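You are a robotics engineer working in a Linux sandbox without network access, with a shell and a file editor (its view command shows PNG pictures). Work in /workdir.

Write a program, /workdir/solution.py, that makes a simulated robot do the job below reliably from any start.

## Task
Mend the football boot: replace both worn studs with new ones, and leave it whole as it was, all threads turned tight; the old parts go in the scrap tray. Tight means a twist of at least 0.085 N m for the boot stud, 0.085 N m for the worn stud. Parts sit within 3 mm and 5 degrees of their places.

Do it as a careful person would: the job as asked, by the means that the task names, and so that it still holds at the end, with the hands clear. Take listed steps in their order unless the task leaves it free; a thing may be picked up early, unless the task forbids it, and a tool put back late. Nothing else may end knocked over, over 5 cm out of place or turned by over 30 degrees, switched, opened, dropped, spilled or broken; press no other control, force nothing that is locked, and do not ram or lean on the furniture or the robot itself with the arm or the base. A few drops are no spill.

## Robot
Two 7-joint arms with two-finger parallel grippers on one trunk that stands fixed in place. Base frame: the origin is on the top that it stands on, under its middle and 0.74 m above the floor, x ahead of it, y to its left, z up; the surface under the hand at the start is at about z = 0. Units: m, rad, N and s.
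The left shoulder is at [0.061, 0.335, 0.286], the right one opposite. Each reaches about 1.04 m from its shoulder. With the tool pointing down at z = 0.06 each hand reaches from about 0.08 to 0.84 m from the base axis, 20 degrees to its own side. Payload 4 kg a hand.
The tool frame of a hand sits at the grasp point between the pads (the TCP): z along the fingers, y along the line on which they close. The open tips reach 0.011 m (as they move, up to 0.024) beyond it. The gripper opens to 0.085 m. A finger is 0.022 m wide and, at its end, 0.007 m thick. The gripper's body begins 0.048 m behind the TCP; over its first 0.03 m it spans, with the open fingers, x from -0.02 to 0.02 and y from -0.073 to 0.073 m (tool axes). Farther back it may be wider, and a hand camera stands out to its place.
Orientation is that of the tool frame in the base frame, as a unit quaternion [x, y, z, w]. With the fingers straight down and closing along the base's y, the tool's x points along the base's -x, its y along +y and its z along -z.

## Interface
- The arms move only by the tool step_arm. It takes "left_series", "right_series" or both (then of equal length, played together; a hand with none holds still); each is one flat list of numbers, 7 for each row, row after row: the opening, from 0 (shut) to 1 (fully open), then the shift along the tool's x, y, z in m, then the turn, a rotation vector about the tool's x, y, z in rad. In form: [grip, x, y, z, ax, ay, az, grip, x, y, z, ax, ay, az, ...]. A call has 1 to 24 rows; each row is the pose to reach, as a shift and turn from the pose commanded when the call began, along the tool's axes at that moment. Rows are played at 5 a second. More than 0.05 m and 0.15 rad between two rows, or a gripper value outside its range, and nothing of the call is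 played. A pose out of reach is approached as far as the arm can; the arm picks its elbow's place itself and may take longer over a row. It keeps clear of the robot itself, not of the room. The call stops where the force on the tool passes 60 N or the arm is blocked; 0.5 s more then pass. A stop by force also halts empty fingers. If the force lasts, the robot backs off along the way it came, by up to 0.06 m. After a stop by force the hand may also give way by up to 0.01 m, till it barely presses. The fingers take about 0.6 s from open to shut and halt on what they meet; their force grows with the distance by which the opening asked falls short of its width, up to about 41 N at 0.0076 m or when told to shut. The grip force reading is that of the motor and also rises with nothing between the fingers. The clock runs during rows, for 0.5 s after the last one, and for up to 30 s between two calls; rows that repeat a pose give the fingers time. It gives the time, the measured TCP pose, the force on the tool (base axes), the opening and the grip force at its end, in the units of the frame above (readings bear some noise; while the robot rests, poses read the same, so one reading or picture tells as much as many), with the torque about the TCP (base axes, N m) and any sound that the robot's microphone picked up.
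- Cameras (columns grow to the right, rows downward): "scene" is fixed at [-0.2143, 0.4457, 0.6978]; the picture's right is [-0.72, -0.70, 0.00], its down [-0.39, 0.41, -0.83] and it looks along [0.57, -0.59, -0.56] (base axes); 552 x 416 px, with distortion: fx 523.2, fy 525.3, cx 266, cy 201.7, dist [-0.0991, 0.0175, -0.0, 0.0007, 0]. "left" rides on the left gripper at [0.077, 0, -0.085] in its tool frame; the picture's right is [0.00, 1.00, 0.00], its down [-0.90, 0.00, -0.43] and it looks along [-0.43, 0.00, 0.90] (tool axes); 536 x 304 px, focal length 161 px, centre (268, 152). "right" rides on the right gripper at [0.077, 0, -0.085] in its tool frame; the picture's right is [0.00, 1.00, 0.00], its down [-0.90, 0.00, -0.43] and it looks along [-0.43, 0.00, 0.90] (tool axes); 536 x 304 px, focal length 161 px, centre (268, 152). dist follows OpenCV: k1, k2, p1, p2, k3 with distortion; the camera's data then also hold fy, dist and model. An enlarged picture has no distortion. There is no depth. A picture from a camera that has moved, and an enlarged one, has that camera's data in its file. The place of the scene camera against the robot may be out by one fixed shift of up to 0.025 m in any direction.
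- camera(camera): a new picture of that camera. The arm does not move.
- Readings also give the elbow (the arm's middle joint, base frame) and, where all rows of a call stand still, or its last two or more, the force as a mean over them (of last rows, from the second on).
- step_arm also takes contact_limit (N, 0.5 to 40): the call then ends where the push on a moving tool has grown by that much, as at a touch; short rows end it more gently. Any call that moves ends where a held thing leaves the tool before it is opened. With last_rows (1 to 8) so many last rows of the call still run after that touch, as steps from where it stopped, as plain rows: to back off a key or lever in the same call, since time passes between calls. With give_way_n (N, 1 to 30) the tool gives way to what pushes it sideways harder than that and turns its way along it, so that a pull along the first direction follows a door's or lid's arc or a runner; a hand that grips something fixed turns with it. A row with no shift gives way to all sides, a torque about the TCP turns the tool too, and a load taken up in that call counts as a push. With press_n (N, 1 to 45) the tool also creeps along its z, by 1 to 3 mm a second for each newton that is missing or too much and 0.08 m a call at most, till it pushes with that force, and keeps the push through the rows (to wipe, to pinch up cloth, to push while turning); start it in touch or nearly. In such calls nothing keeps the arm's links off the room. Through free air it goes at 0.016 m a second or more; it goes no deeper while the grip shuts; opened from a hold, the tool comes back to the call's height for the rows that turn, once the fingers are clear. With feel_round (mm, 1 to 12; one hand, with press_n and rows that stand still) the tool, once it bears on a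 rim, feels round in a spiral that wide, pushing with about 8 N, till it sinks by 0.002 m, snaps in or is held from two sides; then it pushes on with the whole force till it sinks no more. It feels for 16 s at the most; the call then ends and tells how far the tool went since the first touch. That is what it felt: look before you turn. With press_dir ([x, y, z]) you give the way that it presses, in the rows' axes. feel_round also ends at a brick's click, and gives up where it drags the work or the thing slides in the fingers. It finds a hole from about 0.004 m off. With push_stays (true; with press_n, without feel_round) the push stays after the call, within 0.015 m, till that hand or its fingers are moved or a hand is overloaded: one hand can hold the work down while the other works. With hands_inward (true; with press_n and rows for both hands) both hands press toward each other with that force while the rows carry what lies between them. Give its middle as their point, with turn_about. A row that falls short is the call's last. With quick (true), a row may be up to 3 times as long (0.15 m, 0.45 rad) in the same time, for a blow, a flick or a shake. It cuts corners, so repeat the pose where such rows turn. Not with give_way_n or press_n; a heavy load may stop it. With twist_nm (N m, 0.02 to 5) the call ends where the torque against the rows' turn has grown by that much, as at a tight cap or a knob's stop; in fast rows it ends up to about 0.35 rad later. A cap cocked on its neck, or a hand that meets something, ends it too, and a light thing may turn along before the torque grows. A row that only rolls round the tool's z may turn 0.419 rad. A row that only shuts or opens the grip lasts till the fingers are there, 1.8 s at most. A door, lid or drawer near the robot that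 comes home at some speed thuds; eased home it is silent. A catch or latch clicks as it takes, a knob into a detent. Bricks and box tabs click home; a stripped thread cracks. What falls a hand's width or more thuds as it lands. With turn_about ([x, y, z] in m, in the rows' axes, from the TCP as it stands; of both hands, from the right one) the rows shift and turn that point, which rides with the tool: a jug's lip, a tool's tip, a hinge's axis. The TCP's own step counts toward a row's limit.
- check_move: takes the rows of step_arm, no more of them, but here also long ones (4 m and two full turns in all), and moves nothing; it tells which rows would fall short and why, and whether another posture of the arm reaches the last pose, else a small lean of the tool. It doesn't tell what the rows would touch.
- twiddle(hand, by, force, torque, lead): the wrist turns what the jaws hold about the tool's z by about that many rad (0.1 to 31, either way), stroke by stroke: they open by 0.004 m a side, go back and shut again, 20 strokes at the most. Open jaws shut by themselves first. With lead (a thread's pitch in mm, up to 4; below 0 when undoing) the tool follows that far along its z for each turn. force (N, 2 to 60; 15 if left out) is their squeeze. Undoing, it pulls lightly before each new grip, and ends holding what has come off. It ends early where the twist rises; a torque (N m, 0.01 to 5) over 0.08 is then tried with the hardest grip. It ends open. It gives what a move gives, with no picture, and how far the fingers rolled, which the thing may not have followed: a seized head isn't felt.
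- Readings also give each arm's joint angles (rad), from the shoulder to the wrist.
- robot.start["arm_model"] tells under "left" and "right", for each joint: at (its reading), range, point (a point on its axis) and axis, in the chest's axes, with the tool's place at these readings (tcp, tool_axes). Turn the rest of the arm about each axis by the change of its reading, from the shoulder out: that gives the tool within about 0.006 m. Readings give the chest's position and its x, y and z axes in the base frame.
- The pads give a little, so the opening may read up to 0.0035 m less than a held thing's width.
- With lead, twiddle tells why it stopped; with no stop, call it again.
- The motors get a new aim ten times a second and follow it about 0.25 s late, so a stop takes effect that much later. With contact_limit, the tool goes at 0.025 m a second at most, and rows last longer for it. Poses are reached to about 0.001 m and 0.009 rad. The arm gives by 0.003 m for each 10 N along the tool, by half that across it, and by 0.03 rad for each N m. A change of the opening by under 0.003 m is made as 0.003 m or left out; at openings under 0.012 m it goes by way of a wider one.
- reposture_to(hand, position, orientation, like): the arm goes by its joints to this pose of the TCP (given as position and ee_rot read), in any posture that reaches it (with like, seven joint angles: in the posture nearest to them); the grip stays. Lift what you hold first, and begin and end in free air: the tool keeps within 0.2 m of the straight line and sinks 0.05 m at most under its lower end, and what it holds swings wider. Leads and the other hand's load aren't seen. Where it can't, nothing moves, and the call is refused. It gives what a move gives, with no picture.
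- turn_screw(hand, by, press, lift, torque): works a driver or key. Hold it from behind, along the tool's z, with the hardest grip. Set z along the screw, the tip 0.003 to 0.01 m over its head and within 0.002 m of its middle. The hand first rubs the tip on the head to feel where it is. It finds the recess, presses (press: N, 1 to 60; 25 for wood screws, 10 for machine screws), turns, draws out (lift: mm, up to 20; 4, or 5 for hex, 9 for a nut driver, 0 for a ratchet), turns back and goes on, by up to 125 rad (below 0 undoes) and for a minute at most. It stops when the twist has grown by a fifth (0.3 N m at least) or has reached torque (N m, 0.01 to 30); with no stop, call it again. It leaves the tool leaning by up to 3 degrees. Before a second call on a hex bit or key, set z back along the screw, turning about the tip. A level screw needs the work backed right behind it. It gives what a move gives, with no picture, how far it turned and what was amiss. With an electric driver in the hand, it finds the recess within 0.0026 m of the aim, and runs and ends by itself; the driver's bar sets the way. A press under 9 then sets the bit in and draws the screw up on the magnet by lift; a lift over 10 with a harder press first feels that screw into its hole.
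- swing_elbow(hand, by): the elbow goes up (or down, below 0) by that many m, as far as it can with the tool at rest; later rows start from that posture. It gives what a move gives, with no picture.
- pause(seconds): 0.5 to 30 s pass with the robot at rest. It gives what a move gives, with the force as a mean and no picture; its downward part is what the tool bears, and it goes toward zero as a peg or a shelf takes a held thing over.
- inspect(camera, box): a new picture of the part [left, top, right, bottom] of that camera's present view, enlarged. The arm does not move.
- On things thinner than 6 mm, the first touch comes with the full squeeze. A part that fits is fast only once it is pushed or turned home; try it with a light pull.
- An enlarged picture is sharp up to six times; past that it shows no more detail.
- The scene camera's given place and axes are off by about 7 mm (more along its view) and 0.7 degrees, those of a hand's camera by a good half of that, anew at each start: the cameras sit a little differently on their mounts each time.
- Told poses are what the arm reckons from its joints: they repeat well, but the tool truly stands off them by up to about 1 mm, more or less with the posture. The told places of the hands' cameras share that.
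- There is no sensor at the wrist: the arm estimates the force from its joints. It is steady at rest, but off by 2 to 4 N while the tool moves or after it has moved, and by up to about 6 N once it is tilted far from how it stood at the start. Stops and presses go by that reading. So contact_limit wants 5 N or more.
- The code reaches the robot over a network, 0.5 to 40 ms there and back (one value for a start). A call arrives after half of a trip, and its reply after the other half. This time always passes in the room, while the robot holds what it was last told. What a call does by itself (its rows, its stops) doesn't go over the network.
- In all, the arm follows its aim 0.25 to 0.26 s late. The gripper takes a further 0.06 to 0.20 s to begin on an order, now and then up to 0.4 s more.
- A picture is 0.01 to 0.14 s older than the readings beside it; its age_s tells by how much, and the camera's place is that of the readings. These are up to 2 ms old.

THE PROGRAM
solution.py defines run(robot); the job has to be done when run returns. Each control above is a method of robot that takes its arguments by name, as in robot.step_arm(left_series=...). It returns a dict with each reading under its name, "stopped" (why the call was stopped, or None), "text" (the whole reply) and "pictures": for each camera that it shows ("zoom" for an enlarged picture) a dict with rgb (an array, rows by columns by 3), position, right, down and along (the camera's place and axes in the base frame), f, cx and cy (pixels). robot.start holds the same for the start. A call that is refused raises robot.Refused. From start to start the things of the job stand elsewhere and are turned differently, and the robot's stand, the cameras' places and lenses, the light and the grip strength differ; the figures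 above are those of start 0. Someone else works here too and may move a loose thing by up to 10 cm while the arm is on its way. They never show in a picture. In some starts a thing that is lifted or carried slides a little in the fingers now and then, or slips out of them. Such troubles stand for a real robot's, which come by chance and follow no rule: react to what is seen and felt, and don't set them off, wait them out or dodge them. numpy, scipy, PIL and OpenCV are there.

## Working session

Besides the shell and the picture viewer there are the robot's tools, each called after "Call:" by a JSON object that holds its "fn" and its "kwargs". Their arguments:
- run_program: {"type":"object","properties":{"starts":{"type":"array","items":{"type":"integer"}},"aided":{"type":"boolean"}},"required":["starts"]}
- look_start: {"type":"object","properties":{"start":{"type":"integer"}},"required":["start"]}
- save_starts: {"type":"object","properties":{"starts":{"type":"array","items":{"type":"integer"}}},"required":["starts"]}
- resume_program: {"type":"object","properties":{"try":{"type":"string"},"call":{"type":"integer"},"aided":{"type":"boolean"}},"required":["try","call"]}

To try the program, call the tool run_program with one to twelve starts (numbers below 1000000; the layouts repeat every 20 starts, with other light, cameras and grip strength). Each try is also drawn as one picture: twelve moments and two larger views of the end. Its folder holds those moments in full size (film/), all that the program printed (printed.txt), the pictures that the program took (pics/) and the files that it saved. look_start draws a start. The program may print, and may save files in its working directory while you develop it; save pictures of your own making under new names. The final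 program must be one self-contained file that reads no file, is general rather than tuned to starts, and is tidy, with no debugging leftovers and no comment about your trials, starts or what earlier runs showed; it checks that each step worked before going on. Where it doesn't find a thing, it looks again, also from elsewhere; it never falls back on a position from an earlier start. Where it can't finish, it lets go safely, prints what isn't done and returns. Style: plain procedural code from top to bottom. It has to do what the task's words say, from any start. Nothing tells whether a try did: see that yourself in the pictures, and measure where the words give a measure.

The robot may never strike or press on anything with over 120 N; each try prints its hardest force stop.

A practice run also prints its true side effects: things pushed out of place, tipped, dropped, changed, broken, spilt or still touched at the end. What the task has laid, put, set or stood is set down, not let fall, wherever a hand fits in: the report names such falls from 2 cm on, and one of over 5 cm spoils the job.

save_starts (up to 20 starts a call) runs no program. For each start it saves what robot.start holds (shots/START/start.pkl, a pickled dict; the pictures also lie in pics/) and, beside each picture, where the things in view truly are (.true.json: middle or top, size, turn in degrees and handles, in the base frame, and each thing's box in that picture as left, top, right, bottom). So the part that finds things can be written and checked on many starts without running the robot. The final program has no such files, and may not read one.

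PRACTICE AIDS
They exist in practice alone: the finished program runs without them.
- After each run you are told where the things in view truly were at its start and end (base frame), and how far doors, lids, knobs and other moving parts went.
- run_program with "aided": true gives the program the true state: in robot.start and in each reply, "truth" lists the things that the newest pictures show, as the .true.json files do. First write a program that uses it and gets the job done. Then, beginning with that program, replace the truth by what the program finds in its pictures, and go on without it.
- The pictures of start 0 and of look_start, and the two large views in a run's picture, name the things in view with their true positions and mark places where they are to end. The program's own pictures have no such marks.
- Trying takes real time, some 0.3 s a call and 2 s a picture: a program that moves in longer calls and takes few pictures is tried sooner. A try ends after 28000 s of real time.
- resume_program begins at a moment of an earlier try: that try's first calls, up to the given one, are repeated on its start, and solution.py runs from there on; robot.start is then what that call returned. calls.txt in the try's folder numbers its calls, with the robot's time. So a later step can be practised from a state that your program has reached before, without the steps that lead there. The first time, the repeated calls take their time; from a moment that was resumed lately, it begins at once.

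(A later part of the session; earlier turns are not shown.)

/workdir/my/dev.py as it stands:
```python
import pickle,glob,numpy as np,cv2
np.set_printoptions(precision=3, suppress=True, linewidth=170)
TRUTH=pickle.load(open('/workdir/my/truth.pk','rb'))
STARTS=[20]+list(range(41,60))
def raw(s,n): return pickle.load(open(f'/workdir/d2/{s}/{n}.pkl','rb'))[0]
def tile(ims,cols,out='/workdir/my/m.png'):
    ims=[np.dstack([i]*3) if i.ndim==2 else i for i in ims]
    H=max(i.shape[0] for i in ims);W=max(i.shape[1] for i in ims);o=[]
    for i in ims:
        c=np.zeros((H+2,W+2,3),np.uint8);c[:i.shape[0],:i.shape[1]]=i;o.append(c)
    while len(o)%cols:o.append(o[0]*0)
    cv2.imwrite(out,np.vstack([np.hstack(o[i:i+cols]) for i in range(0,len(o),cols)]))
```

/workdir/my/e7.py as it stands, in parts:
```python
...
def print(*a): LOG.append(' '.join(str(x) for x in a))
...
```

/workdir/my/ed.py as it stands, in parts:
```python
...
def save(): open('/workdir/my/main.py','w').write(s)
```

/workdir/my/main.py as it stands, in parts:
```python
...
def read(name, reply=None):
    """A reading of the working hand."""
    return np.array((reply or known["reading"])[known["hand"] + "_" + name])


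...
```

```bash
cd /workdir/my && sed -n 640,1100p main.py; cat tail.py; cat x4.py; cat mk.sh lg.sh ed.py
```

```text
        return stud
    if space[0] > 0.005 and abs(grasp[:3, 1] @ stud[:3, 2]) > 0.4:
        set_gap(AJAR + 0.005)
    move(backed(grasp, STAND_OFF[0]))
    if not move(backed(grasp, 0.03), contact_limit=10):
        closer, stud = follow(grasp, stud, kind)
        if closer is not None:
            grasp = closer
            pinch(grasp, stud)
    back_off(grasp)
    if holding() or stud is None:
        return None
    known["failed"].append(grasp)
    return follow(grasp, stud, kind)[1]


def back_off(pose):
    """Draws the hand back along the fingers to the start of its approach to pose."""
    short = max(0, (pose[:3, 3] - tool_pose()[:3, 3]) @ pose[:3, 2])
    move(backed(raised(pose, 0.003), short + 0.004))
    for _ in range(3):
        if not move(backed(pose, STAND_OFF[0]), contact_limit=20):
            break


def set_down(pose):
    """From the start of the approach to pose, lowers the stud till it touches, lets go if it is down, and backs off."""
    if not move(raised(pose, 0.008), 0.005, contact_limit=10):
        move(raised(pose, -0.012), 0.001, contact_limit=6)
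    if tool_pose()[2, 3] < pose[2, 3] + 0.012:
        set_gap(AJAR)
    back_off(pose)


def lay_in_the_open():
    """Lays the held stud where there is room to take it again, propped on its pin if the hold allows; gives its intended pose."""
    spots = level_grid((0.14, -0.42), (0.49, 0.31), 0.03, LYING).reshape(-1, 3)
    spot, heading, side = combinations(spots[distance_to_things(spots, 0) > 0.04], np.radians(np.arange(0, 360, 20)), (1, -1))
    ways = [backed(tool_at(spot, FINGERTIP, heading + turn + (side < 0) * np.pi, side * np.radians(27)), back)
            for turn, back in ((0, 0.1), (-0.15, 0.04), (0, 0), (0.15, 0.04))]
    space = np.minimum(rate(np.stack(ways, 1), spot[0])[0], 0.015)
    choice, lean = combinations(np.flatnonzero(space > space.max() - 0.01), [PROPPED, 0, np.radians(30), np.radians(60)])
    studs = stud_at(spot[choice], heading[choice], lean)
    poses = studs @ np.linalg.inv(known["held"])
    way = np.linalg.norm(spot[choice] - tool_pose()[:3, 3], axis=1)
    wish = space[choice] - 0.01 * way - 0.03 * lean + 15 * np.minimum(lowest_tip(poses), 0)
    for _ in range(3):
        best = go_to_best(approach(poses), spot[0], wish, 0.005)
        if best is None:
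            break
        if holding():
            set_down(poses[best])
        if not holding():
            return studs[best]
        wish -= 0.05 * (np.linalg.norm(spot[choice] - spot[choice[best]], axis=1) < 0.08)
    raise Stuck("there is no room on the bench to lay a stud down")


def ease(stud, kind, hand):
    """The room that this hand has for its best grasp of a loose stud, less what that grasp lacks."""
    working, known["hand"] = known["hand"], hand
    poses, wish = grasps(stud, kind)
    space = rate(approach(poses), stud[:3, 3])[0]
    known["hand"] = working
    return (np.minimum(space, 0.008) + 0.5 * np.minimum(wish, 0)).max()


def work_with(hand):
    """Goes on with this hand, once the other one is parked."""
    if hand != known["hand"] and travel(np.append(PARKING, read("joint angles")[6])):
        known.update(hand=hand, gap=None)
        if hand not in known["mounts"]:
            survey(LOOKOUTS)
            refine_mount(known["sockets"][-1], "new")
        set_gap(AJAR)


def fetch(kind, wanted):
    """Finds a loose stud of this kind that is wanted and takes it; a new one is laid down and taken again till it is held in line."""
    for lookouts, highest in ((LOOKOUTS, 0.025), (OTHER_LOOKOUTS, 0.025), (LOOKOUTS, 0.12), (OTHER_LOOKOUTS, 0.12)) * 2:
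        work_with("right")
        survey(lookouts, kind, highest)
        if kind == "worn" and scrapped() >= known["removed"]:
            return False
        for stud in sorted(filter(wanted, known["loose"][kind]), key=lambda stud: -distance_to_things(stud[:3, 3], 0, stud[:3, 3])):
            work_with("left" if ease(stud, kind, "left") > ease(stud, kind, "right") + 0.004 else "right")
            for _ in range(8):
                stud = take(stud, kind)
                if holding():
                    if kind == "worn" or in_line(known["held"]):
                        return True
                    laid = lay_in_the_open()
                    stud = stud_near(laid[:3, 3], kind, laid[:3, 2])
                if stud is None:
                    break
    raise Stuck(f"no loose {kind} stud can be found and taken")


def grip_on(socket, kind, height):
    """Sets the open fingers round a stud of this kind that stands in a socket; tells whether one stands there."""
    set_gap(AJAR)
    middle, offset = np.array([*socket[:2], height]), FINGERTIP - 0.0025 * UP
    headings = np.radians(np.arange(0, 360, 15))
    grips = tool_at(middle, offset, headings, 0)
    best = go_to_best(np.stack([raised(grips, lift) for lift in (0.05, 0.02, 0)], 1), middle)
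    if best is None:
        raise Stuck("the hand cannot get over a socket of the boot")
    stud = stud_near(middle, kind, UP)
    if stud is None:
        return False
    if kind == "worn":
        socket[:2] = stud[:2, 3]
    grip = tool_at(stud[:3, 3], offset, headings[best], 0)
    move(raised(grip, 0.02))
    move(raised(grip, 0.003), 0.004, contact_limit=8)
    move(grip, 0.001, contact_limit=8)
    known["held"] = np.linalg.inv(tool_pose()) @ stud
    return True


def unscrew(force):
    """Turns the stud between the fingers out of its socket and lifts it off; tells whether it is in the hand."""
    for _ in range(5):
        if "come off" in (act("twiddle", hand=known["hand"], by=-20, force=force, lead=-PITCH_MM * 1.15)["stopped"] or ""):
            known["gap"] = SHUT
            break
    move(raised(tool_pose(), 0.05), 0.004, contact_limit=15)
    return holding()


def scrap():
    """Sets the held stud down in the tray and looks what lies there."""
    for _ in range(4):
        spots = [on_thing("tray", x, y, 0.013) for x in (-0.024, 0.024) for y in (0, -0.012, 0.012)]
        spot, heading, tilt = combinations(spots, np.radians(np.arange(0, 360, 30)), np.radians([0, 20, -20, 40]))
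        poses = tool_at(spot, known["held"][:3, 3], heading, tilt)
        best = go_to_best(approach(poses), None, -0.005 * abs(tilt) + np.minimum(distance_to_things(spot, 0.005), 0.03))
        if holding() and tray_stays(picture()) and best is not None:
            set_down(poses[best])
        if not holding():
            view = picture()
            if tray_stays(view):
                note_studs(view, "worn")
            return
    raise Stuck("the hand cannot get to the scrap tray")


def discard(socket):
    """Takes the worn stud out of a socket and into the tray; tells whether that socket held one."""
    if not grip_on(socket, "worn", SEATED):
        return False
    known["removed"] += 1
    held = unscrew(30)
    for _ in range(5):
        if held or grip_on(socket, "worn", SEATED) and unscrew(45) or fetch("worn", lambda stud: not in_tray(stud)):
            scrap()
        if scrapped() >= known["removed"]:
            return True
        held = False
    raise Stuck("a worn stud does not get into the tray")


def start_thread(socket):
    """Sets the held stud into a socket and turns it till a pull shows that its thread has caught; lets go only then."""
    middle, headings, turn = np.array([*socket[:2], STARTED]), np.radians(np.arange(0, 360, 10)), np.radians(50)

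    def seat(heading, shift=0):
        return stud_at(middle + shift, heading, -np.pi / 2) @ np.linalg.inv(known["held"])

    best = go_to_best(np.stack([seat(headings, 0.04 * UP), seat(headings), seat(headings - turn / 2), seat(headings - turn)], 1), middle)
    if best is None:
        raise Stuck("the hand cannot bring a new stud to its socket")
    heading = headings[best]
    for ahead, aside in ((0, 0), (0.003, 0), (-0.003, 0), (0, 0.003), (0, -0.003), (0.006, 0), (-0.006, 0)):
        if not holding():
            break
        shift = Rotation.from_euler("z", heading).apply([ahead, aside, 0])
        move(seat(heading, shift + 0.009 * UP), 0.005, contact_limit=8)
        move(seat(heading, shift + 0.005 * UP))
        move(seat(heading, shift - 0.008 * UP), 0.001, contact_limit=7)
        down = -tool_pose()[2, :3]
        rows = [(0, 0, 0, *down * turn * max(0, row - 2) / 8) for row in range(11)]
        play(rows, turn_about=known["held"][:3, 3].tolist(), press_n=6, press_dir=down.tolist())
        pressed = tool_pose()
        move(raised(pressed, 0.009), 0.001, contact_limit=8)
        if tool_pose()[2, 3] - pressed[2, 3] < 0.002:
            set_gap(AJAR)
            break
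    move(raised(tool_pose(), 0.04))
    return not holding()


def tighten():
    """Turns the stud between the fingers till it is tight; tells whether it went in by its whole thread."""
    turned = 0
    for _ in range(6):
        reply = act("twiddle", hand=known["hand"], by=31, force=15, lead=PITCH_MM, torque=TIGHT_NM)
        turned += reply["fingers rolled"]
        if "torque" in (reply["stopped"] or "") and reply["fingers rolled"] < 1.5:
            return turned > 24
    return False


def renew(socket):
    """Screws a new stud into an empty socket."""
    for _ in range(5):
        fetch("new", lambda stud: True)
        if start_thread(socket) and grip_on(socket, "new", STARTED):
            if tighten():
                move(raised(tool_pose(), 0.05))
                return
            unscrew(30)
        if holding():
            lay_in_the_open()
    raise Stuck("a new stud does not take in its socket")


def mend():
    swing(np.append(PARKING, read("joint angles")[6]))
    known["hand"] = "right"
    move(raised(tool_pose(), max(0, 0.38 - tool_pose()[2, 3])))
    for lookouts in (LOOKOUTS, OTHER_LOOKOUTS, LOOKOUTS):
        views = survey(lookouts)
        if {"boot", "tray"} <= set(known["places"]):
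            break
    else:
        raise Stuck("the boot and the scrap tray cannot be found")
    worn_first = sorted(SOCKETS, key=lambda socket: -sum(likeness_at(view, on_thing("boot", *socket, SEATED), "worn") for view in views))
    known["sockets"] = [on_thing("boot", *socket, SEATED) for socket in worn_first]
    refine_mount(known["sockets"][0], "worn")
    note_things(views, THINGS)
    known["sockets"] = [on_thing("boot", *socket, SEATED) for socket in worn_first]
    empty = []
    for socket in known["sockets"]:
        if len(empty) < 2 and discard(socket):
            empty.append(socket)
    for socket in empty:
        renew(socket)
    if len(empty) < 2:
        raise Stuck("a worn stud cannot be found on the boot")


def run(robot):
    known.clear()
    known.update(robot=robot, hand="left", reading=robot.start, gap=WIDE, mounts={}, places={}, sockets=[],
                 loose={"new": [], "worn": []}, failed=[], removed=0)
    try:
        mend()
    except (Stuck, robot.Refused) as trouble:
        print("Not done:", trouble)
    try:
        if holding():
            lay_in_the_open()
        move(raised(tool_pose(), 0.1), contact_limit=15)
    except (Stuck, robot.Refused) as trouble:
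        print("The hand is not clear:", trouble)


# ================================================================ dev
import time as _time, pickle as _pickle, traceback as _tb, os as _os
np.set_printoptions(precision=4, suppress=True, linewidth=200)
_D = {"n": 0, "t": 0, "truth": [], "depth": 0}
def _log(*a):
    with open("log.txt", "a") as f:
        print("%3d %4.0f" % (_D["n"], _D["t"]), " " * _D["depth"], *a, file=f)
def _short(x):
    if isinstance(x, np.ndarray) and x.shape == (4, 4):
        return "P(%s h%.0f l%.0f)" % (" ".join("%.1f" % v for v in x[:3, 3] * 1000), np.degrees(pointing(x)), np.degrees(np.arcsin(np.clip(-x[2, 2], -1, 1))))
    if isinstance(x, np.ndarray) and x.size <= 7:
        return "[" + " ".join("%.4f" % v for v in x.ravel()) + "]"
    if isinstance(x, (tuple, list)) and len(x) < 3:
        return "(" + ",".join(_short(v) for v in x) + ")"
    if isinstance(x, (float, np.floating)):
        return "%.3f" % x
    if isinstance(x, (str, bool, int, np.integer, np.bool_)) or x is None:
        return str(x)
    return "."
class _Proxy:
    def __init__(self, robot):
        self._r, self.start, self.Refused = robot, robot.start, robot.Refused
    def __getattr__(self, name):
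        def call(**kw):
            try:
                r = getattr(self._r, name)(**kw)
            except self.Refused as e:
                _D["n"] += 1; _log("REFUSED", name, str(e)[:200]); raise
            _D["n"] += 1
            if r.get("truth"): _D["truth"] = r["truth"]
            if "right_position" in r:
                _D["t"] = r["time"]
                _log("-", name[:6], " ".join("%.1f" % (v * 1000) for v in r[known["hand"]+"_position"]), "g%.1f" % (r[known["hand"]+"_finger_gap"] * 1000), "F", r[known["hand"]+"_force"],
                     r.get("fingers rolled", ""), (r["stopped"] or "")[:110], *[f"{k}={v}" for k, v in r.items() if "sound" in k or "heard" in k])
            if r.get("pictures") and _os.environ.get("KEEP", "1"):
                _pickle.dump((r["pictures"], known["reading"], known["mounts"].get(known["hand"]), r.get("truth")), open("p%03d.pkl" % _D["n"], "wb"))
            return r
        return call
def _truth_near(p):
    T = _D["truth"]; T = T["things"] if isinstance(T, dict) else T
    c = [t for t in T if "centre" in t and "stud" in t["name"] and np.linalg.norm(np.array(t["centre"]) - p) < 0.02]
    return " ".join("TRUE %s %s y%s t%s" % (t["name"][:4], t["centre"], t.get("yaw"), t.get("tilt")) for t in c)
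def _wrap(name, enter=True):
    f = globals()[name]
    def g(*a, **k):
        if enter:
            _log(">", name, *map(_short, a))
            _pickle.dump({k_: v for k_, v in known.items() if k_ != "robot"}, open("k%03d_%s.pkl" % (_D["n"], name), "wb"))
        _D["depth"] += 1; t0 = _time.time()
        try:
            r = f(*a, **k)
        finally:
            _D["depth"] -= 1
        extra = ""
        if name == "fit_stud": extra = _truth_near(r[0][:3, 3]) + " like %.2f %.2f" % tuple(likeness_at(a[0], r[0][:3, 3], q) for q in ("new", "worn"))
        if name == "go_to_best" and r is not None: extra = "of %d room %.0f tool %s q %s" % (len(a[0]), rate(a[0][r:r + 1], a[1])[0][0] * 1000, _short(a[0][r, -1]), np.round(read("joint angles"), 1))
        if name == "pinch" and holding(): extra = "held " + _short(known["held"])
        if name in ("survey", "refine_mount"): extra = " ".join("%s %s" % (n, _short(p)) for n, p in known["places"].items()) + " mount " + _short(known["mounts"][known["hand"]]) + " loose " + " ".join(_short(s) for v in known["loose"].values() for s in v)
        _log("<", name, *([] if enter else map(_short, a[1:3])), "=", _short(r), extra)
        return r
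    globals()[name] = g
for _n in ("survey", "take", "lay_in_the_open", "fetch", "grip_on", "unscrew", "scrap", "discard", "start_thread", "tighten", "renew", "refine_mount", "pinch", "work_with"): _wrap(_n)
for _n in ("fit_stud", "go_to_best"): _wrap(_n, False)
_run = run
def run(robot):
    _pickle.dump(robot.start, open("start.pkl", "wb"))
    try:
        _run(_Proxy(robot))
    except Exception:
        _log(_tb.format_exc()); raise
if "start32" not in _os.getcwd() and "start27" not in _os.getcwd():
    def discard(socket):
        return True
    def renew(socket):
        fetch("new", lambda stud: not in_tray(stud))
        _log("HELD", _short(known["held"]))
        scrap()
#!/bin/bash
cd /workdir; cat my/main.py my/tail.py "$@" > solution.py; python -m py_compile solution.py && echo built
#!/bin/bash
# lg.sh run from to [all]
if [ -z "$4" ]; then F="grep -v -e step_a -e repost -e 'go_to_best None' -e twiddl"; else F="grep -v 'go_to_best None'"; fi
awk -v a=$2 -v b=$3 '$1>=a && $1<=b' /workdir/runs/$1/log.txt | eval $F | grep -v "fit_stud.*)  like" | sed -e 's/the force on the tool changed.*/TOUCH/' -e 's/(right hand)//' -e 's/= \. boot.*loose/loose/' -e 's/  */ /g' | cut -c1-${W:-190}
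s=open('/workdir/my/main.py').read()
def sub(a,b):
    global s
    assert s.count(a)==1,(s.count(a),a)
    s=s.replace(a,b)
def between(a,b,new):
    global s
    i=s.index(a); j=s.index(b,i) if b else len(s)
    s=s[:i]+new+s[j:]
def save(): open('/workdir/my/main.py','w').write(s)
```

```bash
cd /workdir/my && W=170 ./lg.sh 022_start31 140 330 | head -120
```

```text
152 287 < survey loose P(237.9 59.9 8.0 h108 l12) P(288.3 217.6 12.0 h14 l-90) P(357.9 171.9 8.0 h42 l-0)
152 287 > work_with right
152 287 < work_with = None 
152 287 > take P(237.9 59.9 8.0 h108 l12) new
156 312 < go_to_best [0.2379 0.0599 0.0080] . = 697 of 3456 room 2 tool P(231.7 58.0 27.0 h-2 l75) q [ 1.4 0.5 -0.1 2. 0.4 0.7 1.4]
157 312 < fit_stud new [0.2379 0.0599 0.0080] = (P(238.5 59.1 8.0 h106 l12),0.617) TRUE boot [0.238, 0.058, 0.008] y-1.0 t102 like 0.74 0.02
160 317 < fit_stud new [0.2385 0.0591 0.0080] = (P(239.7 59.3 8.0 h106 l12),0.642) TRUE boot [0.238, 0.058, 0.008] y-1.0 t102 like 0.84 0.03
160 317 > pinch P(233.4 57.6 27.0 h-4 l75) P(239.7 59.3 8.0 h106 l12)
162 322 < pinch = None 
165 326 < fit_stud new [0.2397 0.0593 0.0080] = (P(238.6 59.2 8.0 h110 l12),0.665) TRUE boot [0.238, 0.058, 0.008] y-1.0 t102 like 0.73 0.02
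165 326 < take = P(238.6 59.2 8.0 h110 l12) 
165 326 > take P(238.6 59.2 8.0 h110 l12) new
166 330 < go_to_best [0.2386 0.0592 0.0080] . = 697 of 3456 room 1 tool P(232.5 57.0 27.0 h-0 l75) q [ 1.4 0.5 -0. 2. 0.4 0.7 1.4]
167 330 < fit_stud new [0.2386 0.0592 0.0080] = (P(238.2 59.4 8.0 h108 l12),0.624) TRUE boot [0.238, 0.058, 0.008] y-1.0 t102 like 0.75 0.02
170 335 < fit_stud new [0.2382 0.0594 0.0080] = (P(239.1 59.0 8.0 h108 l12),0.610) TRUE boot [0.238, 0.058, 0.008] y-1.0 t102 like 0.83 0.04
170 335 > pinch P(232.9 57.1 27.0 h-2 l75) P(239.1 59.0 8.0 h108 l12)
172 340 < pinch = None 
175 344 < fit_stud new [0.2391 0.0590 0.0080] = (P(238.6 59.2 8.0 h106 l12),0.649) TRUE boot [0.238, 0.058, 0.008] y-1.0 t102 like 0.74 0.02
175 344 < take = P(238.6 59.2 8.0 h106 l12) 
175 344 > take P(238.6 59.2 8.0 h106 l12) new
176 349 < go_to_best [0.2386 0.0592 0.0080] . = 891 of 3456 room 0 tool P(229.4 54.2 27.0 h16 l75) q [ 1.4 0.4 -0. 2.1 0.4 0.6 1.7]
177 349 < fit_stud new [0.2386 0.0592 0.0080] = (P(238.9 59.8 8.0 h108 l12),0.685) TRUE boot [0.238, 0.058, 0.008] y-1.0 t102 like 0.85 0.02
180 354 < fit_stud new [0.2389 0.0598 0.0080] = (P(238.8 59.7 8.0 h108 l12),0.669) TRUE boot [0.238, 0.058, 0.008] y-1.0 t102 like 0.92 0.02
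180 354 > pinch P(229.7 54.3 27.0 h18 l75) P(238.8 59.7 8.0 h108 l12)
182 358 < pinch = None 
185 363 < fit_stud new [0.2388 0.0597 0.0080] = (P(239.0 59.6 8.0 h108 l12),0.688) TRUE boot [0.238, 0.058, 0.008] y-1.0 t102 like 0.87 0.02
185 363 < take = P(239.0 59.6 8.0 h108 l12) 
185 363 > take P(239.0 59.6 8.0 h108 l12) new
186 376 < go_to_best [0.2390 0.0596 0.0080] . = 2569 of 3456 room 0 tool P(231.2 56.2 27.0 h-172 l75) q [ 1.4 0.4 0. 2. 0.4 0.6 -1.6]
187 376 < fit_stud new [0.2390 0.0596 0.0080] = (P(237.9 59.5 8.0 h108 l12),0.696) TRUE boot [0.238, 0.058, 0.008] y-1.0 t102 like 0.86 0.04
189 381 > pinch P(230.1 56.1 27.0 h-172 l75) P(237.9 59.5 8.0 h108 l12)
191 385 < pinch = None 
194 390 < fit_stud new [0.2379 0.0595 0.0080] = (P(237.8 58.4 8.0 h110 l-0),0.679) TRUE boot [0.238, 0.058, 0.008] y-1.0 t102 like 0.90 0.04
194 390 < take = P(237.8 58.4 8.0 h110 l-0) 
194 390 > take P(237.8 58.4 8.0 h110 l-0) new
195 402 < go_to_best [0.2378 0.0584 0.0080] . = 697 of 3456 room 2 tool P(231.7 56.2 27.0 h-0 l75) q [ 1.4 0.5 -0. 2. 0.4 0.7 1.4]
196 402 < fit_stud new [0.2378 0.0584 0.0080] = (P(238.4 59.9 8.0 h108 l12),0.650) TRUE boot [0.238, 0.058, 0.008] y-1.0 t102 like 0.75 0.02
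199 407 < fit_stud new [0.2384 0.0599 0.0080] = (P(239.6 59.8 8.0 h110 l12),0.617) TRUE boot [0.238, 0.058, 0.008] y-1.0 t102 like 0.82 0.04
199 407 > pinch P(233.5 57.6 27.0 h0 l75) P(239.6 59.8 8.0 h110 l12)
201 411 < pinch = None 
204 416 < fit_stud new [0.2396 0.0598 0.0080] = (P(238.2 59.3 8.0 h108 l12),0.637) TRUE boot [0.238, 0.058, 0.008] y-1.0 t102 like 0.75 0.02
204 416 < take = P(238.2 59.3 8.0 h108 l12) 
204 416 > take P(238.2 59.3 8.0 h108 l12) new
205 420 < go_to_best [0.2382 0.0593 0.0080] . = 891 of 3456 room 0 tool P(229.1 53.9 27.0 h18 l75) q [ 1.4 0.4 -0. 2.1 0.4 0.6 1.7]
206 420 < fit_stud new [0.2382 0.0593 0.0080] = (P(238.5 59.6 8.0 h108 l12),0.669) TRUE boot [0.238, 0.058, 0.008] y-1.0 t102 like 0.87 0.02
209 426 < fit_stud new [0.2385 0.0596 0.0080] = (P(239.1 60.2 8.0 h108 l12),0.631) TRUE boot [0.238, 0.058, 0.008] y-1.0 t102 like 0.91 0.02
209 426 > pinch P(230.0 54.8 27.0 h18 l75) P(239.1 60.2 8.0 h108 l12)
211 430 < pinch = None 
214 435 < fit_stud new [0.2391 0.0602 0.0080] = (P(238.7 59.8 8.0 h108 l12),0.652) TRUE boot [0.238, 0.058, 0.008] y-1.0 t102 like 0.87 0.02
214 435 < take = P(238.7 59.8 8.0 h108 l12) 
214 435 > take P(238.7 59.8 8.0 h108 l12) new
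215 448 < go_to_best [0.2387 0.0598 0.0080] . = 2569 of 3456 room 0 tool P(230.9 56.4 27.0 h-172 l75) q [ 1.4 0.4 0. 2. 0.4 0.6 -1.6]
216 448 < fit_stud new [0.2387 0.0598 0.0080] = (P(237.6 58.3 8.0 h110 l-0),0.632) TRUE boot [0.238, 0.058, 0.008] y-1.0 t102 like 0.89 0.04
218 453 > pinch P(229.9 54.6 27.0 h-170 l75) P(237.6 58.3 8.0 h110 l-0)
220 456 < pinch = None 
223 461 < fit_stud new [0.2376 0.0583 0.0080] = (P(237.8 58.2 8.0 h110 l-0),0.658) TRUE boot [0.238, 0.058, 0.008] y-1.0 t102 like 0.90 0.04
223 461 < take = P(237.8 58.2 8.0 h110 l-0) 
223 461 > take P(237.8 58.2 8.0 h110 l-0) new
224 472 < go_to_best [0.2378 0.0582 0.0080] . = 419 of 3456 room -0 tool P(228.1 62.1 26.5 h-30 l80) q [ 1.3 0.5 -0. 1.8 0.2 0.9 1.1]
225 472 < fit_stud new [0.2378 0.0582 0.0080] = (P(238.7 59.1 8.0 h110 l12),0.723) TRUE boot [0.238, 0.058, 0.008] y-1.0 t102 like 0.61 0.03
228 478 < fit_stud new [0.2387 0.0591 0.0080] = (P(239.3 59.6 8.0 h110 l12),0.689) TRUE boot [0.238, 0.058, 0.008] y-1.0 t102 like 0.56 0.02
228 478 > pinch P(229.6 63.5 26.5 h-30 l80) P(239.3 59.6 8.0 h110 l12)
230 482 < pinch = None 
233 487 < fit_stud new [0.2393 0.0596 0.0080] = (P(238.2 58.8 8.0 h108 l12),0.753) TRUE boot [0.238, 0.058, 0.008] y-1.0 t102 like 0.62 0.03
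233 487 < take = P(238.2 58.8 8.0 h108 l12) 
233 487 > work_with right
233 487 < work_with = None 
233 487 > survey . new 0.025
238 494 < fit_stud new [0.2380 0.0600 0.0080] = (P(238.2 59.9 8.0 h110 l12),0.549) TRUE boot [0.238, 0.058, 0.008] y-1.0 t102 like 0.87 0.02
239 494 < fit_stud new [0.2960 0.2280 0.0120] = (P(290.6 218.2 12.0 h150 l-90),0.615) TRUE boot [0.289, 0.219, 0.015] y-120.0 t0 like 0.26 0.16
258 515 < survey loose P(238.2 59.9 8.0 h110 l12) P(242.3 -243.5 8.0 h-92 l-0) P(216.9 -309.1 8.0 h-110 l-0) P(199.4 -333.8 8.0 h-108 l-0) P(357.9 171.9 8.0 h42 l-0)
258 515 > work_with right
258 515 < work_with = None 
258 515 > take P(242.3 -243.5 8.0 h-92 l-0) new
261 534 < go_to_best [0.2423 -0.2435 0.0080] . = 79 of 3456 room 20 tool P(242.6 -235.4 27.3 h88 l70) q [ 0.9 0.3 0. 2.3 0.3 0.8 -2.7]
262 534 < take = None 
262 534 > work_with right
262 534 < work_with = None 
262 534 > take P(216.9 -309.1 8.0 h-110 l-0) new
267 553 < go_to_best [0.2169 -0.3091 0.0080] . = 89 of 3456 room 9 tool P(220.2 -300.1 27.0 h70 l55) q [ 0.8 0.5 -0.1 2.2 -2.8 -1. 0.2]
268 553 < take = None 
268 553 > work_with right
268 553 < work_with = None 
268 553 > take P(199.4 -333.8 8.0 h-108 l-0) new
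269 557 < go_to_best [0.1994 -0.3338 0.0080] . = 92 of 3456 room 23 tool P(202.0 -325.7 26.4 h72 l45) q [ 0.8 0.7 -0.1 2.1 -2.8 -1.1 0.1]
270 557 < take = None 
270 557 > work_with right
270 557 < work_with = None 
270 557 > take P(238.2 59.9 8.0 h110 l12) new
275 576 < go_to_best [0.2382 0.0599 0.0080] . = 697 of 3456 room 2 tool P(232.1 57.7 27.0 h-0 l75) q [1.4 0.5 0. 2. 0.4 0.7 1.5]
276 576 < fit_stud new [0.2382 0.0599 0.0080] = (P(238.2 59.5 8.0 h108 l12),0.657) TRUE boot [0.238, 0.058, 0.008] y-1.0 t102 like 0.75 0.02
279 581 < fit_stud new [0.2382 0.0595 0.0080] = (P(239.1 59.1 8.0 h108 l12),0.644) TRUE boot [0.238, 0.058, 0.008] y-1.0 t102 like 0.84 0.04
279 581 > pinch P(232.9 57.2 27.0 h-2 l75) P(239.1 59.1 8.0 h108 l12)
281 586 < pinch = None 
284 591 < fit_stud new [0.2391 0.0591 0.0080] = (P(239.0 59.3 8.0 h106 l12),0.639) TRUE boot [0.238, 0.058, 0.008] y-1.0 t102 like 0.75 0.02
284 591 < take = P(239.0 59.3 8.0 h106 l12) 
284 591 > take P(239.0 59.3 8.0 h106 l12) new
285 603 < go_to_best [0.2390 0.0593 0.0080] . = 2472 of 3456 room 0 tool P(232.7 57.6 27.0 h176 l75) q [ 1.4 0.5 0. 1.9 0.4 0.7 -1.7]
286 603 < fit_stud new [0.2390 0.0593 0.0080] = (P(237.9 59.2 8.0 h108 l12),0.698) TRUE boot [0.238, 0.058, 0.008] y-1.0 t102 like 0.87 0.04
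288 608 > pinch P(231.7 57.3 27.0 h178 l75) P(237.9 59.2 8.0 h108 l12)
290 612 < pinch = None 
293 617 < fit_stud new [0.2379 0.0592 0.0080] = (P(237.5 59.4 8.0 h108 l12),0.708) TRUE boot [0.238, 0.058, 0.008] y-1.0 t102 like 0.85 0.04
293 617 < take = P(237.5 59.4 8.0 h108 l12) 
293 617 > take P(237.5 59.4 8.0 h108 l12) new
294 621 < go_to_best [0.2375 0.0594 0.0080] . = 2471 of 3456 room -0 tool P(233.4 57.4 27.0 h178 l75) q [ 1.4 0.5 0. 2. 0.4 0.7 -1.7]
295 621 < fit_stud new [0.2375 0.0594 0.0080] = (P(237.7 58.3 8.0 h110 l-0),0.631) TRUE boot [0.238, 0.058, 0.008] y-1.0 t102 like 0.90 0.04
297 626 > pinch P(233.6 56.1 27.0 h180 l75) P(237.7 58.3 8.0 h110 l-0)
299 629 < pinch = None 
302 634 < fit_stud new [0.2377 0.0583 0.0080] = (P(237.6 58.2 8.0 h110 l-0),0.627) TRUE boot [0.238, 0.058, 0.008] y-1.0 t102 like 0.90 0.04
302 634 < take = P(237.6 58.2 8.0 h110 l-0) 
302 634 > take P(237.6 58.2 8.0 h110 l-0) new
303 646 < go_to_best [0.2376 0.0582 0.0080] . = 419 of 3456 room -0 tool P(227.9 62.1 26.5 h-30 l80) q [ 1.3 0.5 -0.1 1.8 0.3 0.9 1.1]
304 646 < fit_stud new [0.2376 0.0582 0.0080] = (P(238.5 58.8 8.0 h108 l12),0.759) TRUE boot [0.238, 0.058, 0.008] y-1.0 t102 like 0.63 0.03
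307 650 < fit_stud new [0.2385 0.0588 0.0080] = (P(238.7 58.7 8.0 h108 l12),0.718) TRUE boot [0.238, 0.058, 0.008] y-1.0 t102 like 0.55 0.02
307 650 > pinch P(229.1 62.9 26.5 h-32 l80) P(238.7 58.7 8.0 h108 l12)
309 655 < pinch = None 
312 660 < fit_stud new [0.2387 0.0587 0.0080] = (P(237.9 59.3 8.0 h106 l12),0.744) TRUE boot [0.238, 0.058, 0.008] y-1.0 t102 like 0.63 0.03
312 660 < take = P(237.9 59.3 8.0 h106 l12) 
312 660 > take P(237.9 59.3 8.0 h106 l12) new
313 665 < go_to_best [0.2379 0.0593 0.0080] . = 891 of 3456 room 1 tool P(228.7 54.3 27.0 h16 l75) q [ 1.4 0.4 -0. 2.1 0.4 0.6 1.7]
```

```bash
cd /workdir && ls runs/022_start31 | grep -v pkl; ls runs/022_start31/film; cat my/t23.py; cat my/t24.py; cat my/off.py
```

```text
calls.txt
film
film.png
log.txt
pics
printed.txt
solution.py
00_0s.png
01_56s.png
02_118s.png
03_179s.png
04_287s.png
05_449s.png
06_728s.png
07_951s.png
08_1176s.png
09_1373s.png
10_1687s.png
11_2008s.png
exec(open('my/off.py').read())
for L in range(20):
    T=setup(L); o=[]
    for stud in sorted(known['loose']['new'],key=lambda stud: -distance_to_things(stud[:3, 3], 0, stud[:3, 3])):
        known['loose']['new']=[q for q in known['loose']['new'] if q is not stud]
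        poses,wish=grasps(stud,'new'); seen = in_sight((backed(poses, STAND_OFF[0]) @ [*CAMERA, 1])[:, :3], stud[:3, 3])
        sp=rate(approach(poses),stud[:3,3])[0]; m=np.where(sp>-.004,np.minimum(sp,.015)+wish+.006*seen,-9); b=m.argmax(); h=np.linalg.inv(poses[b])@stud
        o.append('best%3.0f chosen r%3.0f s%d tilt%3.0f across%3.0f x%4.1f d%.1f'%(sp.max()*1e3,sp[b]*1e3,seen[b],np.degrees(np.arcsin(poses[b,2,0])),np.degrees(np.arcsin(min(1,abs(h[1,2])))),h[0,3]*1e3,24-h[2,3]*1e3))
    print('%2d'%L,' | '.join(o))
exec(open('my/off.py').read())
for L in range(20):
    T=setup(L); o=[]
    for stud in sorted(known['loose']['new'],key=lambda stud: -distance_to_things(stud[:3, 3], 0, stud[:3, 3])):
        known['loose']['new']=[q for q in known['loose']['new'] if q is not stud]
        o.append('r%5.1f l%5.1f'%tuple(1000*ease(stud,'new',h) for h in('right','left')))
    known['hand']='left'
    lo=[rate(tool_at(p, np.zeros(3), np.radians([[h]]), np.radians(t)), None)[0][0] for p,h,t in LOOKOUTS+OTHER_LOOKOUTS]
    hs=np.radians(np.arange(0,360,15)); so=[(rate(np.stack([raised(tool_at(known['sockets'][k],FINGERTIP-.0025*UP,hs,0),l) for l in(.05,.02,0)],1),known['sockets'][k])[0]>.001).sum() for k in(0,3)]
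    print('%2d'%L,' | '.join(o),(np.array(lo)*1000).round(),so, route(np.array(PARKING+[2.5]),rate(tool_at(LOOKOUTS[0][0], np.zeros(3), np.radians([[180]]), 0), None)[1][0]) is not None)
exec(open('/workdir/my/dev.py').read()); exec(open('/workdir/my/main.py').read())
import time,types
def setup(L):
    d=pickle.load(open(f'/workdir/shots/{L}/start.pkl','rb')); T=TRUTH[L]
    known.clear(); known.update(hand="right",robot=types.SimpleNamespace(start=d),reading=dict(d),gap=WIDE,mounts={"right":np.zeros(6),"left":np.zeros(6)},places={n:np.array(T[n]) for n in THINGS},loose={'new':[],'worn':[]},failed=[],removed=0)
    known['sockets']=[on_thing("boot", x, y, SEATED) for x, y in SOCKETS]
    known['loose']['new']=[stud_at(np.array([t[0]+.002*np.cos(t[2]),t[1]+.002*np.sin(t[2]),LYING]),t[2]) for t in T['loose']]
    return T
M=pickle.load(open('/workdir/my/mounts2.pk','rb'))
def setup_seen(s):
    T=setup(s%20); m=np.array(M[s]); known['mounts']['right']=np.array([*m[:3],0,0,m[5]]); return T
```

```bash
cd /workdir/my && W=170 ./lg.sh 022_start31 153 223 all | grep -v fit_stud | head -70; ls ../runs/022_start31/pics | sed -n 1,400p | grep -e ^15 -e ^16 | head -20
```

```text
153 299 - step_a 279.5 -270.2 339.9 g28.5 F [-0.8, -0.2, -0.2] 
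154 305 - repost 329.0 -126.8 292.4 g28.5 F [-2.1, -1.6, -1.0] 
155 310 - repost 210.9 88.6 251.4 g28.5 F [0.1, -1.5, -1.9] 
156 312 - repost 206.1 58.6 123.5 g28.5 F [-1.9, -0.5, 0.3] 
156 312 < go_to_best [0.2379 0.0599 0.0080] . = 697 of 3456 room 2 tool P(231.7 58.0 27.0 h-2 l75) q [ 1.4 0.5 -0.1 2. 0.4 0.7 1.4]
158 314 - step_a 206.1 59.8 123.7 g28.5 F [-1.8, -0.6, -0.8] 
159 317 - step_a 224.6 56.8 55.4 g28.5 F [-0.9, -0.2, 0.4] 
160 317 > pinch P(233.4 57.6 27.0 h-4 l75) P(239.7 59.3 8.0 h106 l12)
161 320 - step_a 233.3 57.9 33.0 g28.5 F [-1.8, -1.5, -0.1] 
162 322 - step_a 232.8 58.4 32.5 g28.5 F [-1.3, -1.7, -0.2] stopped in row 6 : TOUCH
162 322 < pinch = None 
163 322 - step_a 230.6 57.2 38.8 g28.5 F [-1.4, -1.5, -2.6] 
164 326 - step_a 207.9 60.2 124.2 g28.5 F [-1.5, -1.6, -2.5] 
165 326 < take = P(238.6 59.2 8.0 h110 l12) 
165 326 > take P(238.6 59.2 8.0 h110 l12) new
166 330 - repost 207.3 56.6 123.7 g28.5 F [-1.1, -0.3, -1.5] 
166 330 < go_to_best [0.2386 0.0592 0.0080] . = 697 of 3456 room 1 tool P(232.5 57.0 27.0 h-0 l75) q [ 1.4 0.5 -0. 2. 0.4 0.7 1.4]
168 332 - step_a 205.6 58.7 123.8 g28.5 F [-1.3, -1.0, -1.6] 
169 335 - step_a 224.4 57.7 55.5 g28.5 F [-1.5, 0.3, 1.0] 
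170 335 > pinch P(232.9 57.1 27.0 h-2 l75) P(239.1 59.0 8.0 h108 l12)
171 338 - step_a 231.2 56.7 32.5 g28.5 F [-1.7, 0.1, 0.7] 
172 340 - step_a 231.5 57.2 32.1 g28.5 F [-0.7, -1.0, 0.2] stopped in row 6 : TOUCH
172 340 < pinch = None 
173 340 - step_a 230.0 56.1 38.2 g28.5 F [-0.9, -1.3, -1.1] 
174 344 - step_a 207.8 58.5 124.1 g28.5 F [0.0, -0.8, -2.3] 
175 344 < take = P(238.6 59.2 8.0 h106 l12) 
175 344 > take P(238.6 59.2 8.0 h106 l12) new
176 349 - repost 204.6 47.5 123.4 g28.5 F [0.3, -0.7, -0.4] 
176 349 < go_to_best [0.2386 0.0592 0.0080] . = 891 of 3456 room 0 tool P(229.4 54.2 27.0 h16 l75) q [ 1.4 0.4 -0. 2.1 0.4 0.6 1.7]
178 350 - step_a 204.6 46.3 124.2 g28.5 F [0.9, -0.2, -0.6] 
179 354 - step_a 223.0 51.7 55.8 g28.5 F [-2.5, -1.2, 2.0] 
180 354 > pinch P(229.7 54.3 27.0 h18 l75) P(238.8 59.7 8.0 h108 l12)
181 357 - step_a 228.3 54.1 32.9 g28.5 F [-2.4, -0.9, 1.6] 
182 358 - step_a 228.4 55.1 32.7 g28.5 F [-3.0, -1.2, 1.8] stopped in row 5 : TOUCH
182 358 < pinch = None 
183 359 - step_a 228.4 51.8 39.0 g28.5 F [-1.4, -1.0, 0.0] 
184 363 - step_a 204.4 47.5 124.1 g28.5 F [-0.4, -0.3, -1.7] 
185 363 < take = P(239.0 59.6 8.0 h108 l12) 
185 363 > take P(239.0 59.6 8.0 h108 l12) new
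186 376 - repost 205.7 52.3 123.9 g28.5 F [-1.8, -0.1, -0.1] 
186 376 < go_to_best [0.2390 0.0596 0.0080] . = 2569 of 3456 room 0 tool P(231.2 56.2 27.0 h-172 l75) q [ 1.4 0.4 0. 2. 0.4 0.6 -1.6]
188 377 - step_a 204.0 52.7 123.2 g28.5 F [-1.6, 0.0, -0.1] 
189 381 - step_a 222.5 55.0 56.0 g28.5 F [-1.9, -1.3, 0.3] 
189 381 > pinch P(230.1 56.1 27.0 h-172 l75) P(237.9 59.5 8.0 h108 l12)
190 383 - step_a 229.7 55.7 32.9 g28.5 F [-2.2, -1.3, -0.2] 
191 385 - step_a 229.1 56.0 31.9 g28.5 F [-3.0, -1.5, 0.2] stopped in row 6 : TOUCH
191 385 < pinch = None 
192 386 - step_a 228.1 55.9 39.4 g28.5 F [-2.0, -0.4, -2.1] 
193 390 - step_a 204.8 52.4 123.4 g28.5 F [-0.8, -0.4, -2.1] 
194 390 < take = P(237.8 58.4 8.0 h110 l-0) 
194 390 > take P(237.8 58.4 8.0 h110 l-0) new
195 402 - repost 206.1 55.9 123.6 g28.5 F [-1.7, -0.2, -0.8] 
195 402 < go_to_best [0.2378 0.0584 0.0080] . = 697 of 3456 room 2 tool P(231.7 56.2 27.0 h-0 l75) q [ 1.4 0.5 -0. 2. 0.4 0.7 1.4]
197 403 - step_a 205.5 59.2 123.7 g28.5 F [-1.8, -1.1, -1.2] 
198 407 - step_a 224.8 58.0 55.9 g28.5 F [-0.8, -0.3, 1.0] 
199 407 > pinch P(233.5 57.6 27.0 h0 l75) P(239.6 59.8 8.0 h110 l12)
200 410 - step_a 232.7 58.4 33.0 g28.5 F [-1.9, -1.3, 1.2] 
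201 411 - step_a 232.6 58.0 32.3 g28.5 F [-1.7, -1.1, 0.5] stopped in row 5 : TOUCH
201 411 < pinch = None 
202 412 - step_a 231.3 58.2 39.5 g28.5 F [-1.1, -1.3, -2.9] 
203 416 - step_a 207.9 57.9 123.8 g28.5 F [-0.5, -0.2, -3.0] 
204 416 < take = P(238.2 59.3 8.0 h108 l12) 
204 416 > take P(238.2 59.3 8.0 h108 l12) new
205 420 - repost 204.1 46.5 123.8 g28.5 F [-0.7, 0.3, -1.1] 
205 420 < go_to_best [0.2382 0.0593 0.0080] . = 891 of 3456 room 0 tool P(229.1 53.9 27.0 h18 l75) q [ 1.4 0.4 -0. 2.1 0.4 0.6 1.7]
207 422 - step_a 205.2 45.7 123.5 g28.5 F [-1.2, 0.5, -0.6] 
208 426 - step_a 221.9 51.3 55.4 g28.5 F [-2.2, -0.3, 0.2] 
209 426 > pinch P(230.0 54.8 27.0 h18 l75) P(239.1 60.2 8.0 h108 l12)
210 428 - step_a 229.1 54.6 33.6 g28.5 F [-0.9, -0.3, -0.1] 
211 430 - step_a 228.7 54.8 32.6 g28.5 F [-1.4, -0.2, 0.7] stopped in row 6 : TOUCH
150_zoom.json
150_zoom.png
151_zoom.json
151_zoom.png
153_zoom.json
153_zoom.png
156_right.json
156_right.png
157_zoom.json
157_zoom.png
158_zoom.json
158_zoom.png
159_zoom.json
159_zoom.png
160_zoom.json
160_zoom.png
163_right.json
163_right.png
164_zoom.json
164_zoom.png
```

View /workdir/runs/022_start31/film.png

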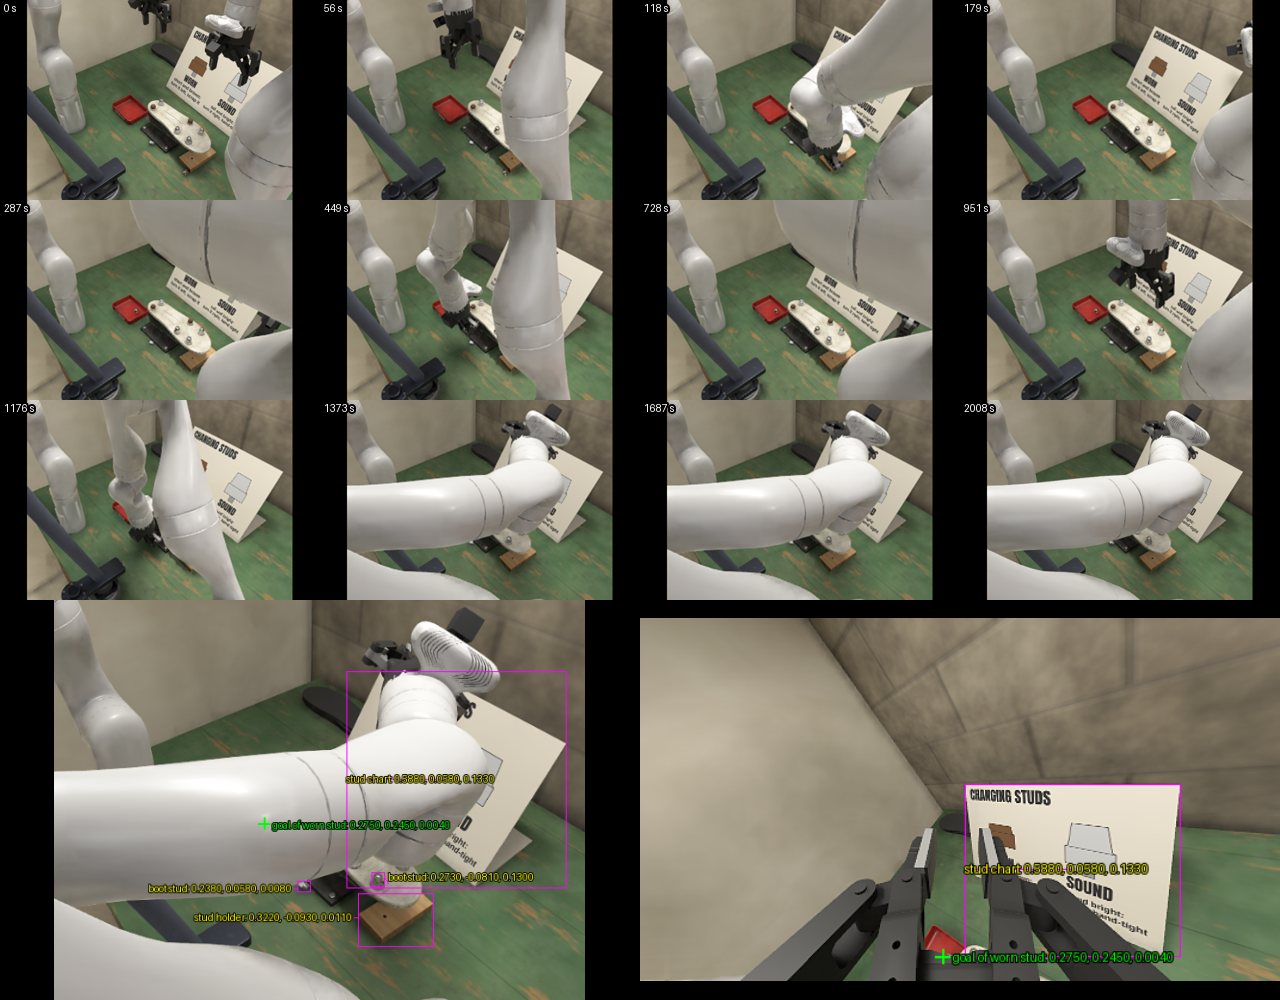

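```bash
cd /workdir/runs/022_start31/pics && python -c "
from PIL import Image
import glob
fs=sorted(glob.glob('*_zoom.png'))
fs=[f for f in fs if 156<int(f[:3])<240][:12]
print(fs)
ims=[Image.open(f) for f in fs]
w,h=ims[0].size; print(w,h)
w2,h2=w*2//3,h*2//3
o=Image.new('RGB',(w2*3,h2*4))
for i,im in enumerate(ims): o.paste(im.resize((w2,h2)),((i%3)*w2,(i//3)*h2))
o.save('/workdir/m.png')
"; cd /workdir; grep -n "survey" runs/022_start31/log.txt | head -3 | cut -c1-300; python - <<'E'
exec(open('/workdir/my/dev.py').read())
for L in range(20):
    T=TRUTH[L]; b=T['boot']
    print(L, np.round(b,3), [ (np.round(np.array(t[:2])-b[:2],3), round(np.degrees(t[2]))) for t in T['loose']], np.round(np.array(T['holder'])-b,3), np.round(np.array(T['tray'])-b,3))
E
```

```text
['157_zoom.png', '158_zoom.png', '159_zoom.png', '160_zoom.png', '164_zoom.png', '165_zoom.png', '166_zoom.png', '167_zoom.png', '170_zoom.png', '171_zoom.png', '172_zoom.png', '173_zoom.png']
536 304
3:  2    4  > survey .
12: 10   19  < survey = . boot [0.3020 -0.0020 0.0000] tray [0.2780 0.2420 1.5708] holder [0.3200 -0.0960 1.5184] chart [0.5920 0.0580 1.5446] mount [0.0013 -0.0033 -0.0007 0.0000 0.0000 0.0049] loose 
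30: 21   40   > survey . new 0.025
0 [0.302 0.    0.   ] [(array([ 0.107, -0.151]), 212), (array([ 0.028, -0.142]), -2)] [-0.017 -0.215 -1.571] [ 0.001  0.198 -0.105]
1 [0.302 0.05  0.   ] [(array([ 0.015, -0.164]), 261), (array([-0.077, -0.076]), 12)] [-0.017 -0.215 -1.571] [-0.027  0.245 -1.571]
2 [ 0.252 -0.1    0.   ] [(array([ 0.108, -0.108]), 135), (array([-0.13 , -0.158]), 37)] [-0.017 -0.215 -1.571] [-0.027  0.245 -1.571]
3 [ 0.302 -0.05   0.   ] [(array([-0.098,  0.045]), -36), (array([-0.068, -0.158]), 75)] [-0.017 -0.215 -1.571] [-0.027  0.245 -1.571]
4 [ 0.302 -0.1    0.   ] [(array([-0.137, -0.033]), 190), (array([-0.081, -0.107]), 226)] [-0.017 -0.215 -1.571] [-0.027  0.245 -1.571]
5 [ 0.252 -0.1    0.   ] [(array([-0.121,  0.066]), 12), (array([ 0.116, -0.166]), 193)] [-0.017 -0.215 -1.571] [ 0.124  0.086 -1.292]
6 [0.302 0.1   0.   ] [(array([ 0.032, -0.158]), 23), (array([-0.105, -0.047]), 135)] [-0.008 -0.132 -0.942] [ 0.104  0.152 -1.396]
7 [ 0.202 -0.1    0.   ] [(array([ 0.106, -0.108]), 40), (array([-0.104,  0.022]), 77)] [-0.017 -0.215 -1.571] [-0.027  0.245 -1.571]
8 [0.252 0.    0.   ] [(array([-0.13 ,  0.023]), 10), (array([ 0.001, -0.272]), -17)] [-0.017 -0.215 -1.571] [-0.027  0.245 -1.571]
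9 [0.302 0.05  0.   ] [(array([ 0.083, -0.204]), 121), (array([-0.07 ,  0.074]), 171)] [-0.017 -0.215 -1.571] [-0.027  0.245 -1.571]
10 [0.302 0.05  0.   ] [(array([ 0.124, -0.127]), 209), (array([0.105, 0.06 ]), 6)] [-0.017 -0.215 -1.571] [-0.116  0.112 -1.658]
11 [0.302 0.    0.   ] [(array([-0.057, -0.109]), 222), (array([-0.064,  0.058]), 89)] [ 0.018 -0.093 -1.658] [-0.027  0.245 -1.571]
12 [0.302 0.    0.   ] [(array([ 0.013, -0.167]), 234), (array([-0.024, -0.159]), -37)] [-0.017 -0.215 -1.571] [-0.027  0.245 -1.571]
13 [0.302 0.    0.   ] [(array([ 0.085, -0.178]), 77), (array([-0.052, -0.122]), 171)] [-0.017 -0.215 -1.571] [0.016 0.198 0.017]
14 [0.302 0.05  0.   ] [(array([-0.113,  0.031]), 178), (array([ 0.114, -0.005]), 117)] [-0.017 -0.215 -1.571] [-0.027  0.245 -1.571]
15 [0.252 0.05  0.   ] [(array([ 0.028, -0.153]), 36), (array([ 0.074, -0.246]), 238)] [-0.017 -0.215 -1.571] [-0.133  0.028  1.553]
16 [ 0.302 -0.05   0.   ] [(array([-0.109, -0.177]), 185), (array([-0.075, -0.088]), 185)] [-0.08  -0.244 -2.094] [0.063 0.192 3.054]
17 [ 0.252 -0.05   0.   ] [(array([-0.125, -0.228]), 27), (array([ 0.084, -0.261]), 192)] [-0.017 -0.215 -1.571] [-0.103  0.164 -2.147]
18 [0.302 0.    0.   ] [(array([ 0.059, -0.131]), 218), (array([ 0.07 , -0.225]), 102)] [-0.017 -0.215 -1.571] [-0.126  0.037  1.885]
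19 [ 0.252 -0.05   0.   ] [(array([-0.072,  0.079]), 159), (array([-0.143, -0.197]), 5)] [-0.017 -0.215 -1.571] [-0.01   0.199  3.072]
```

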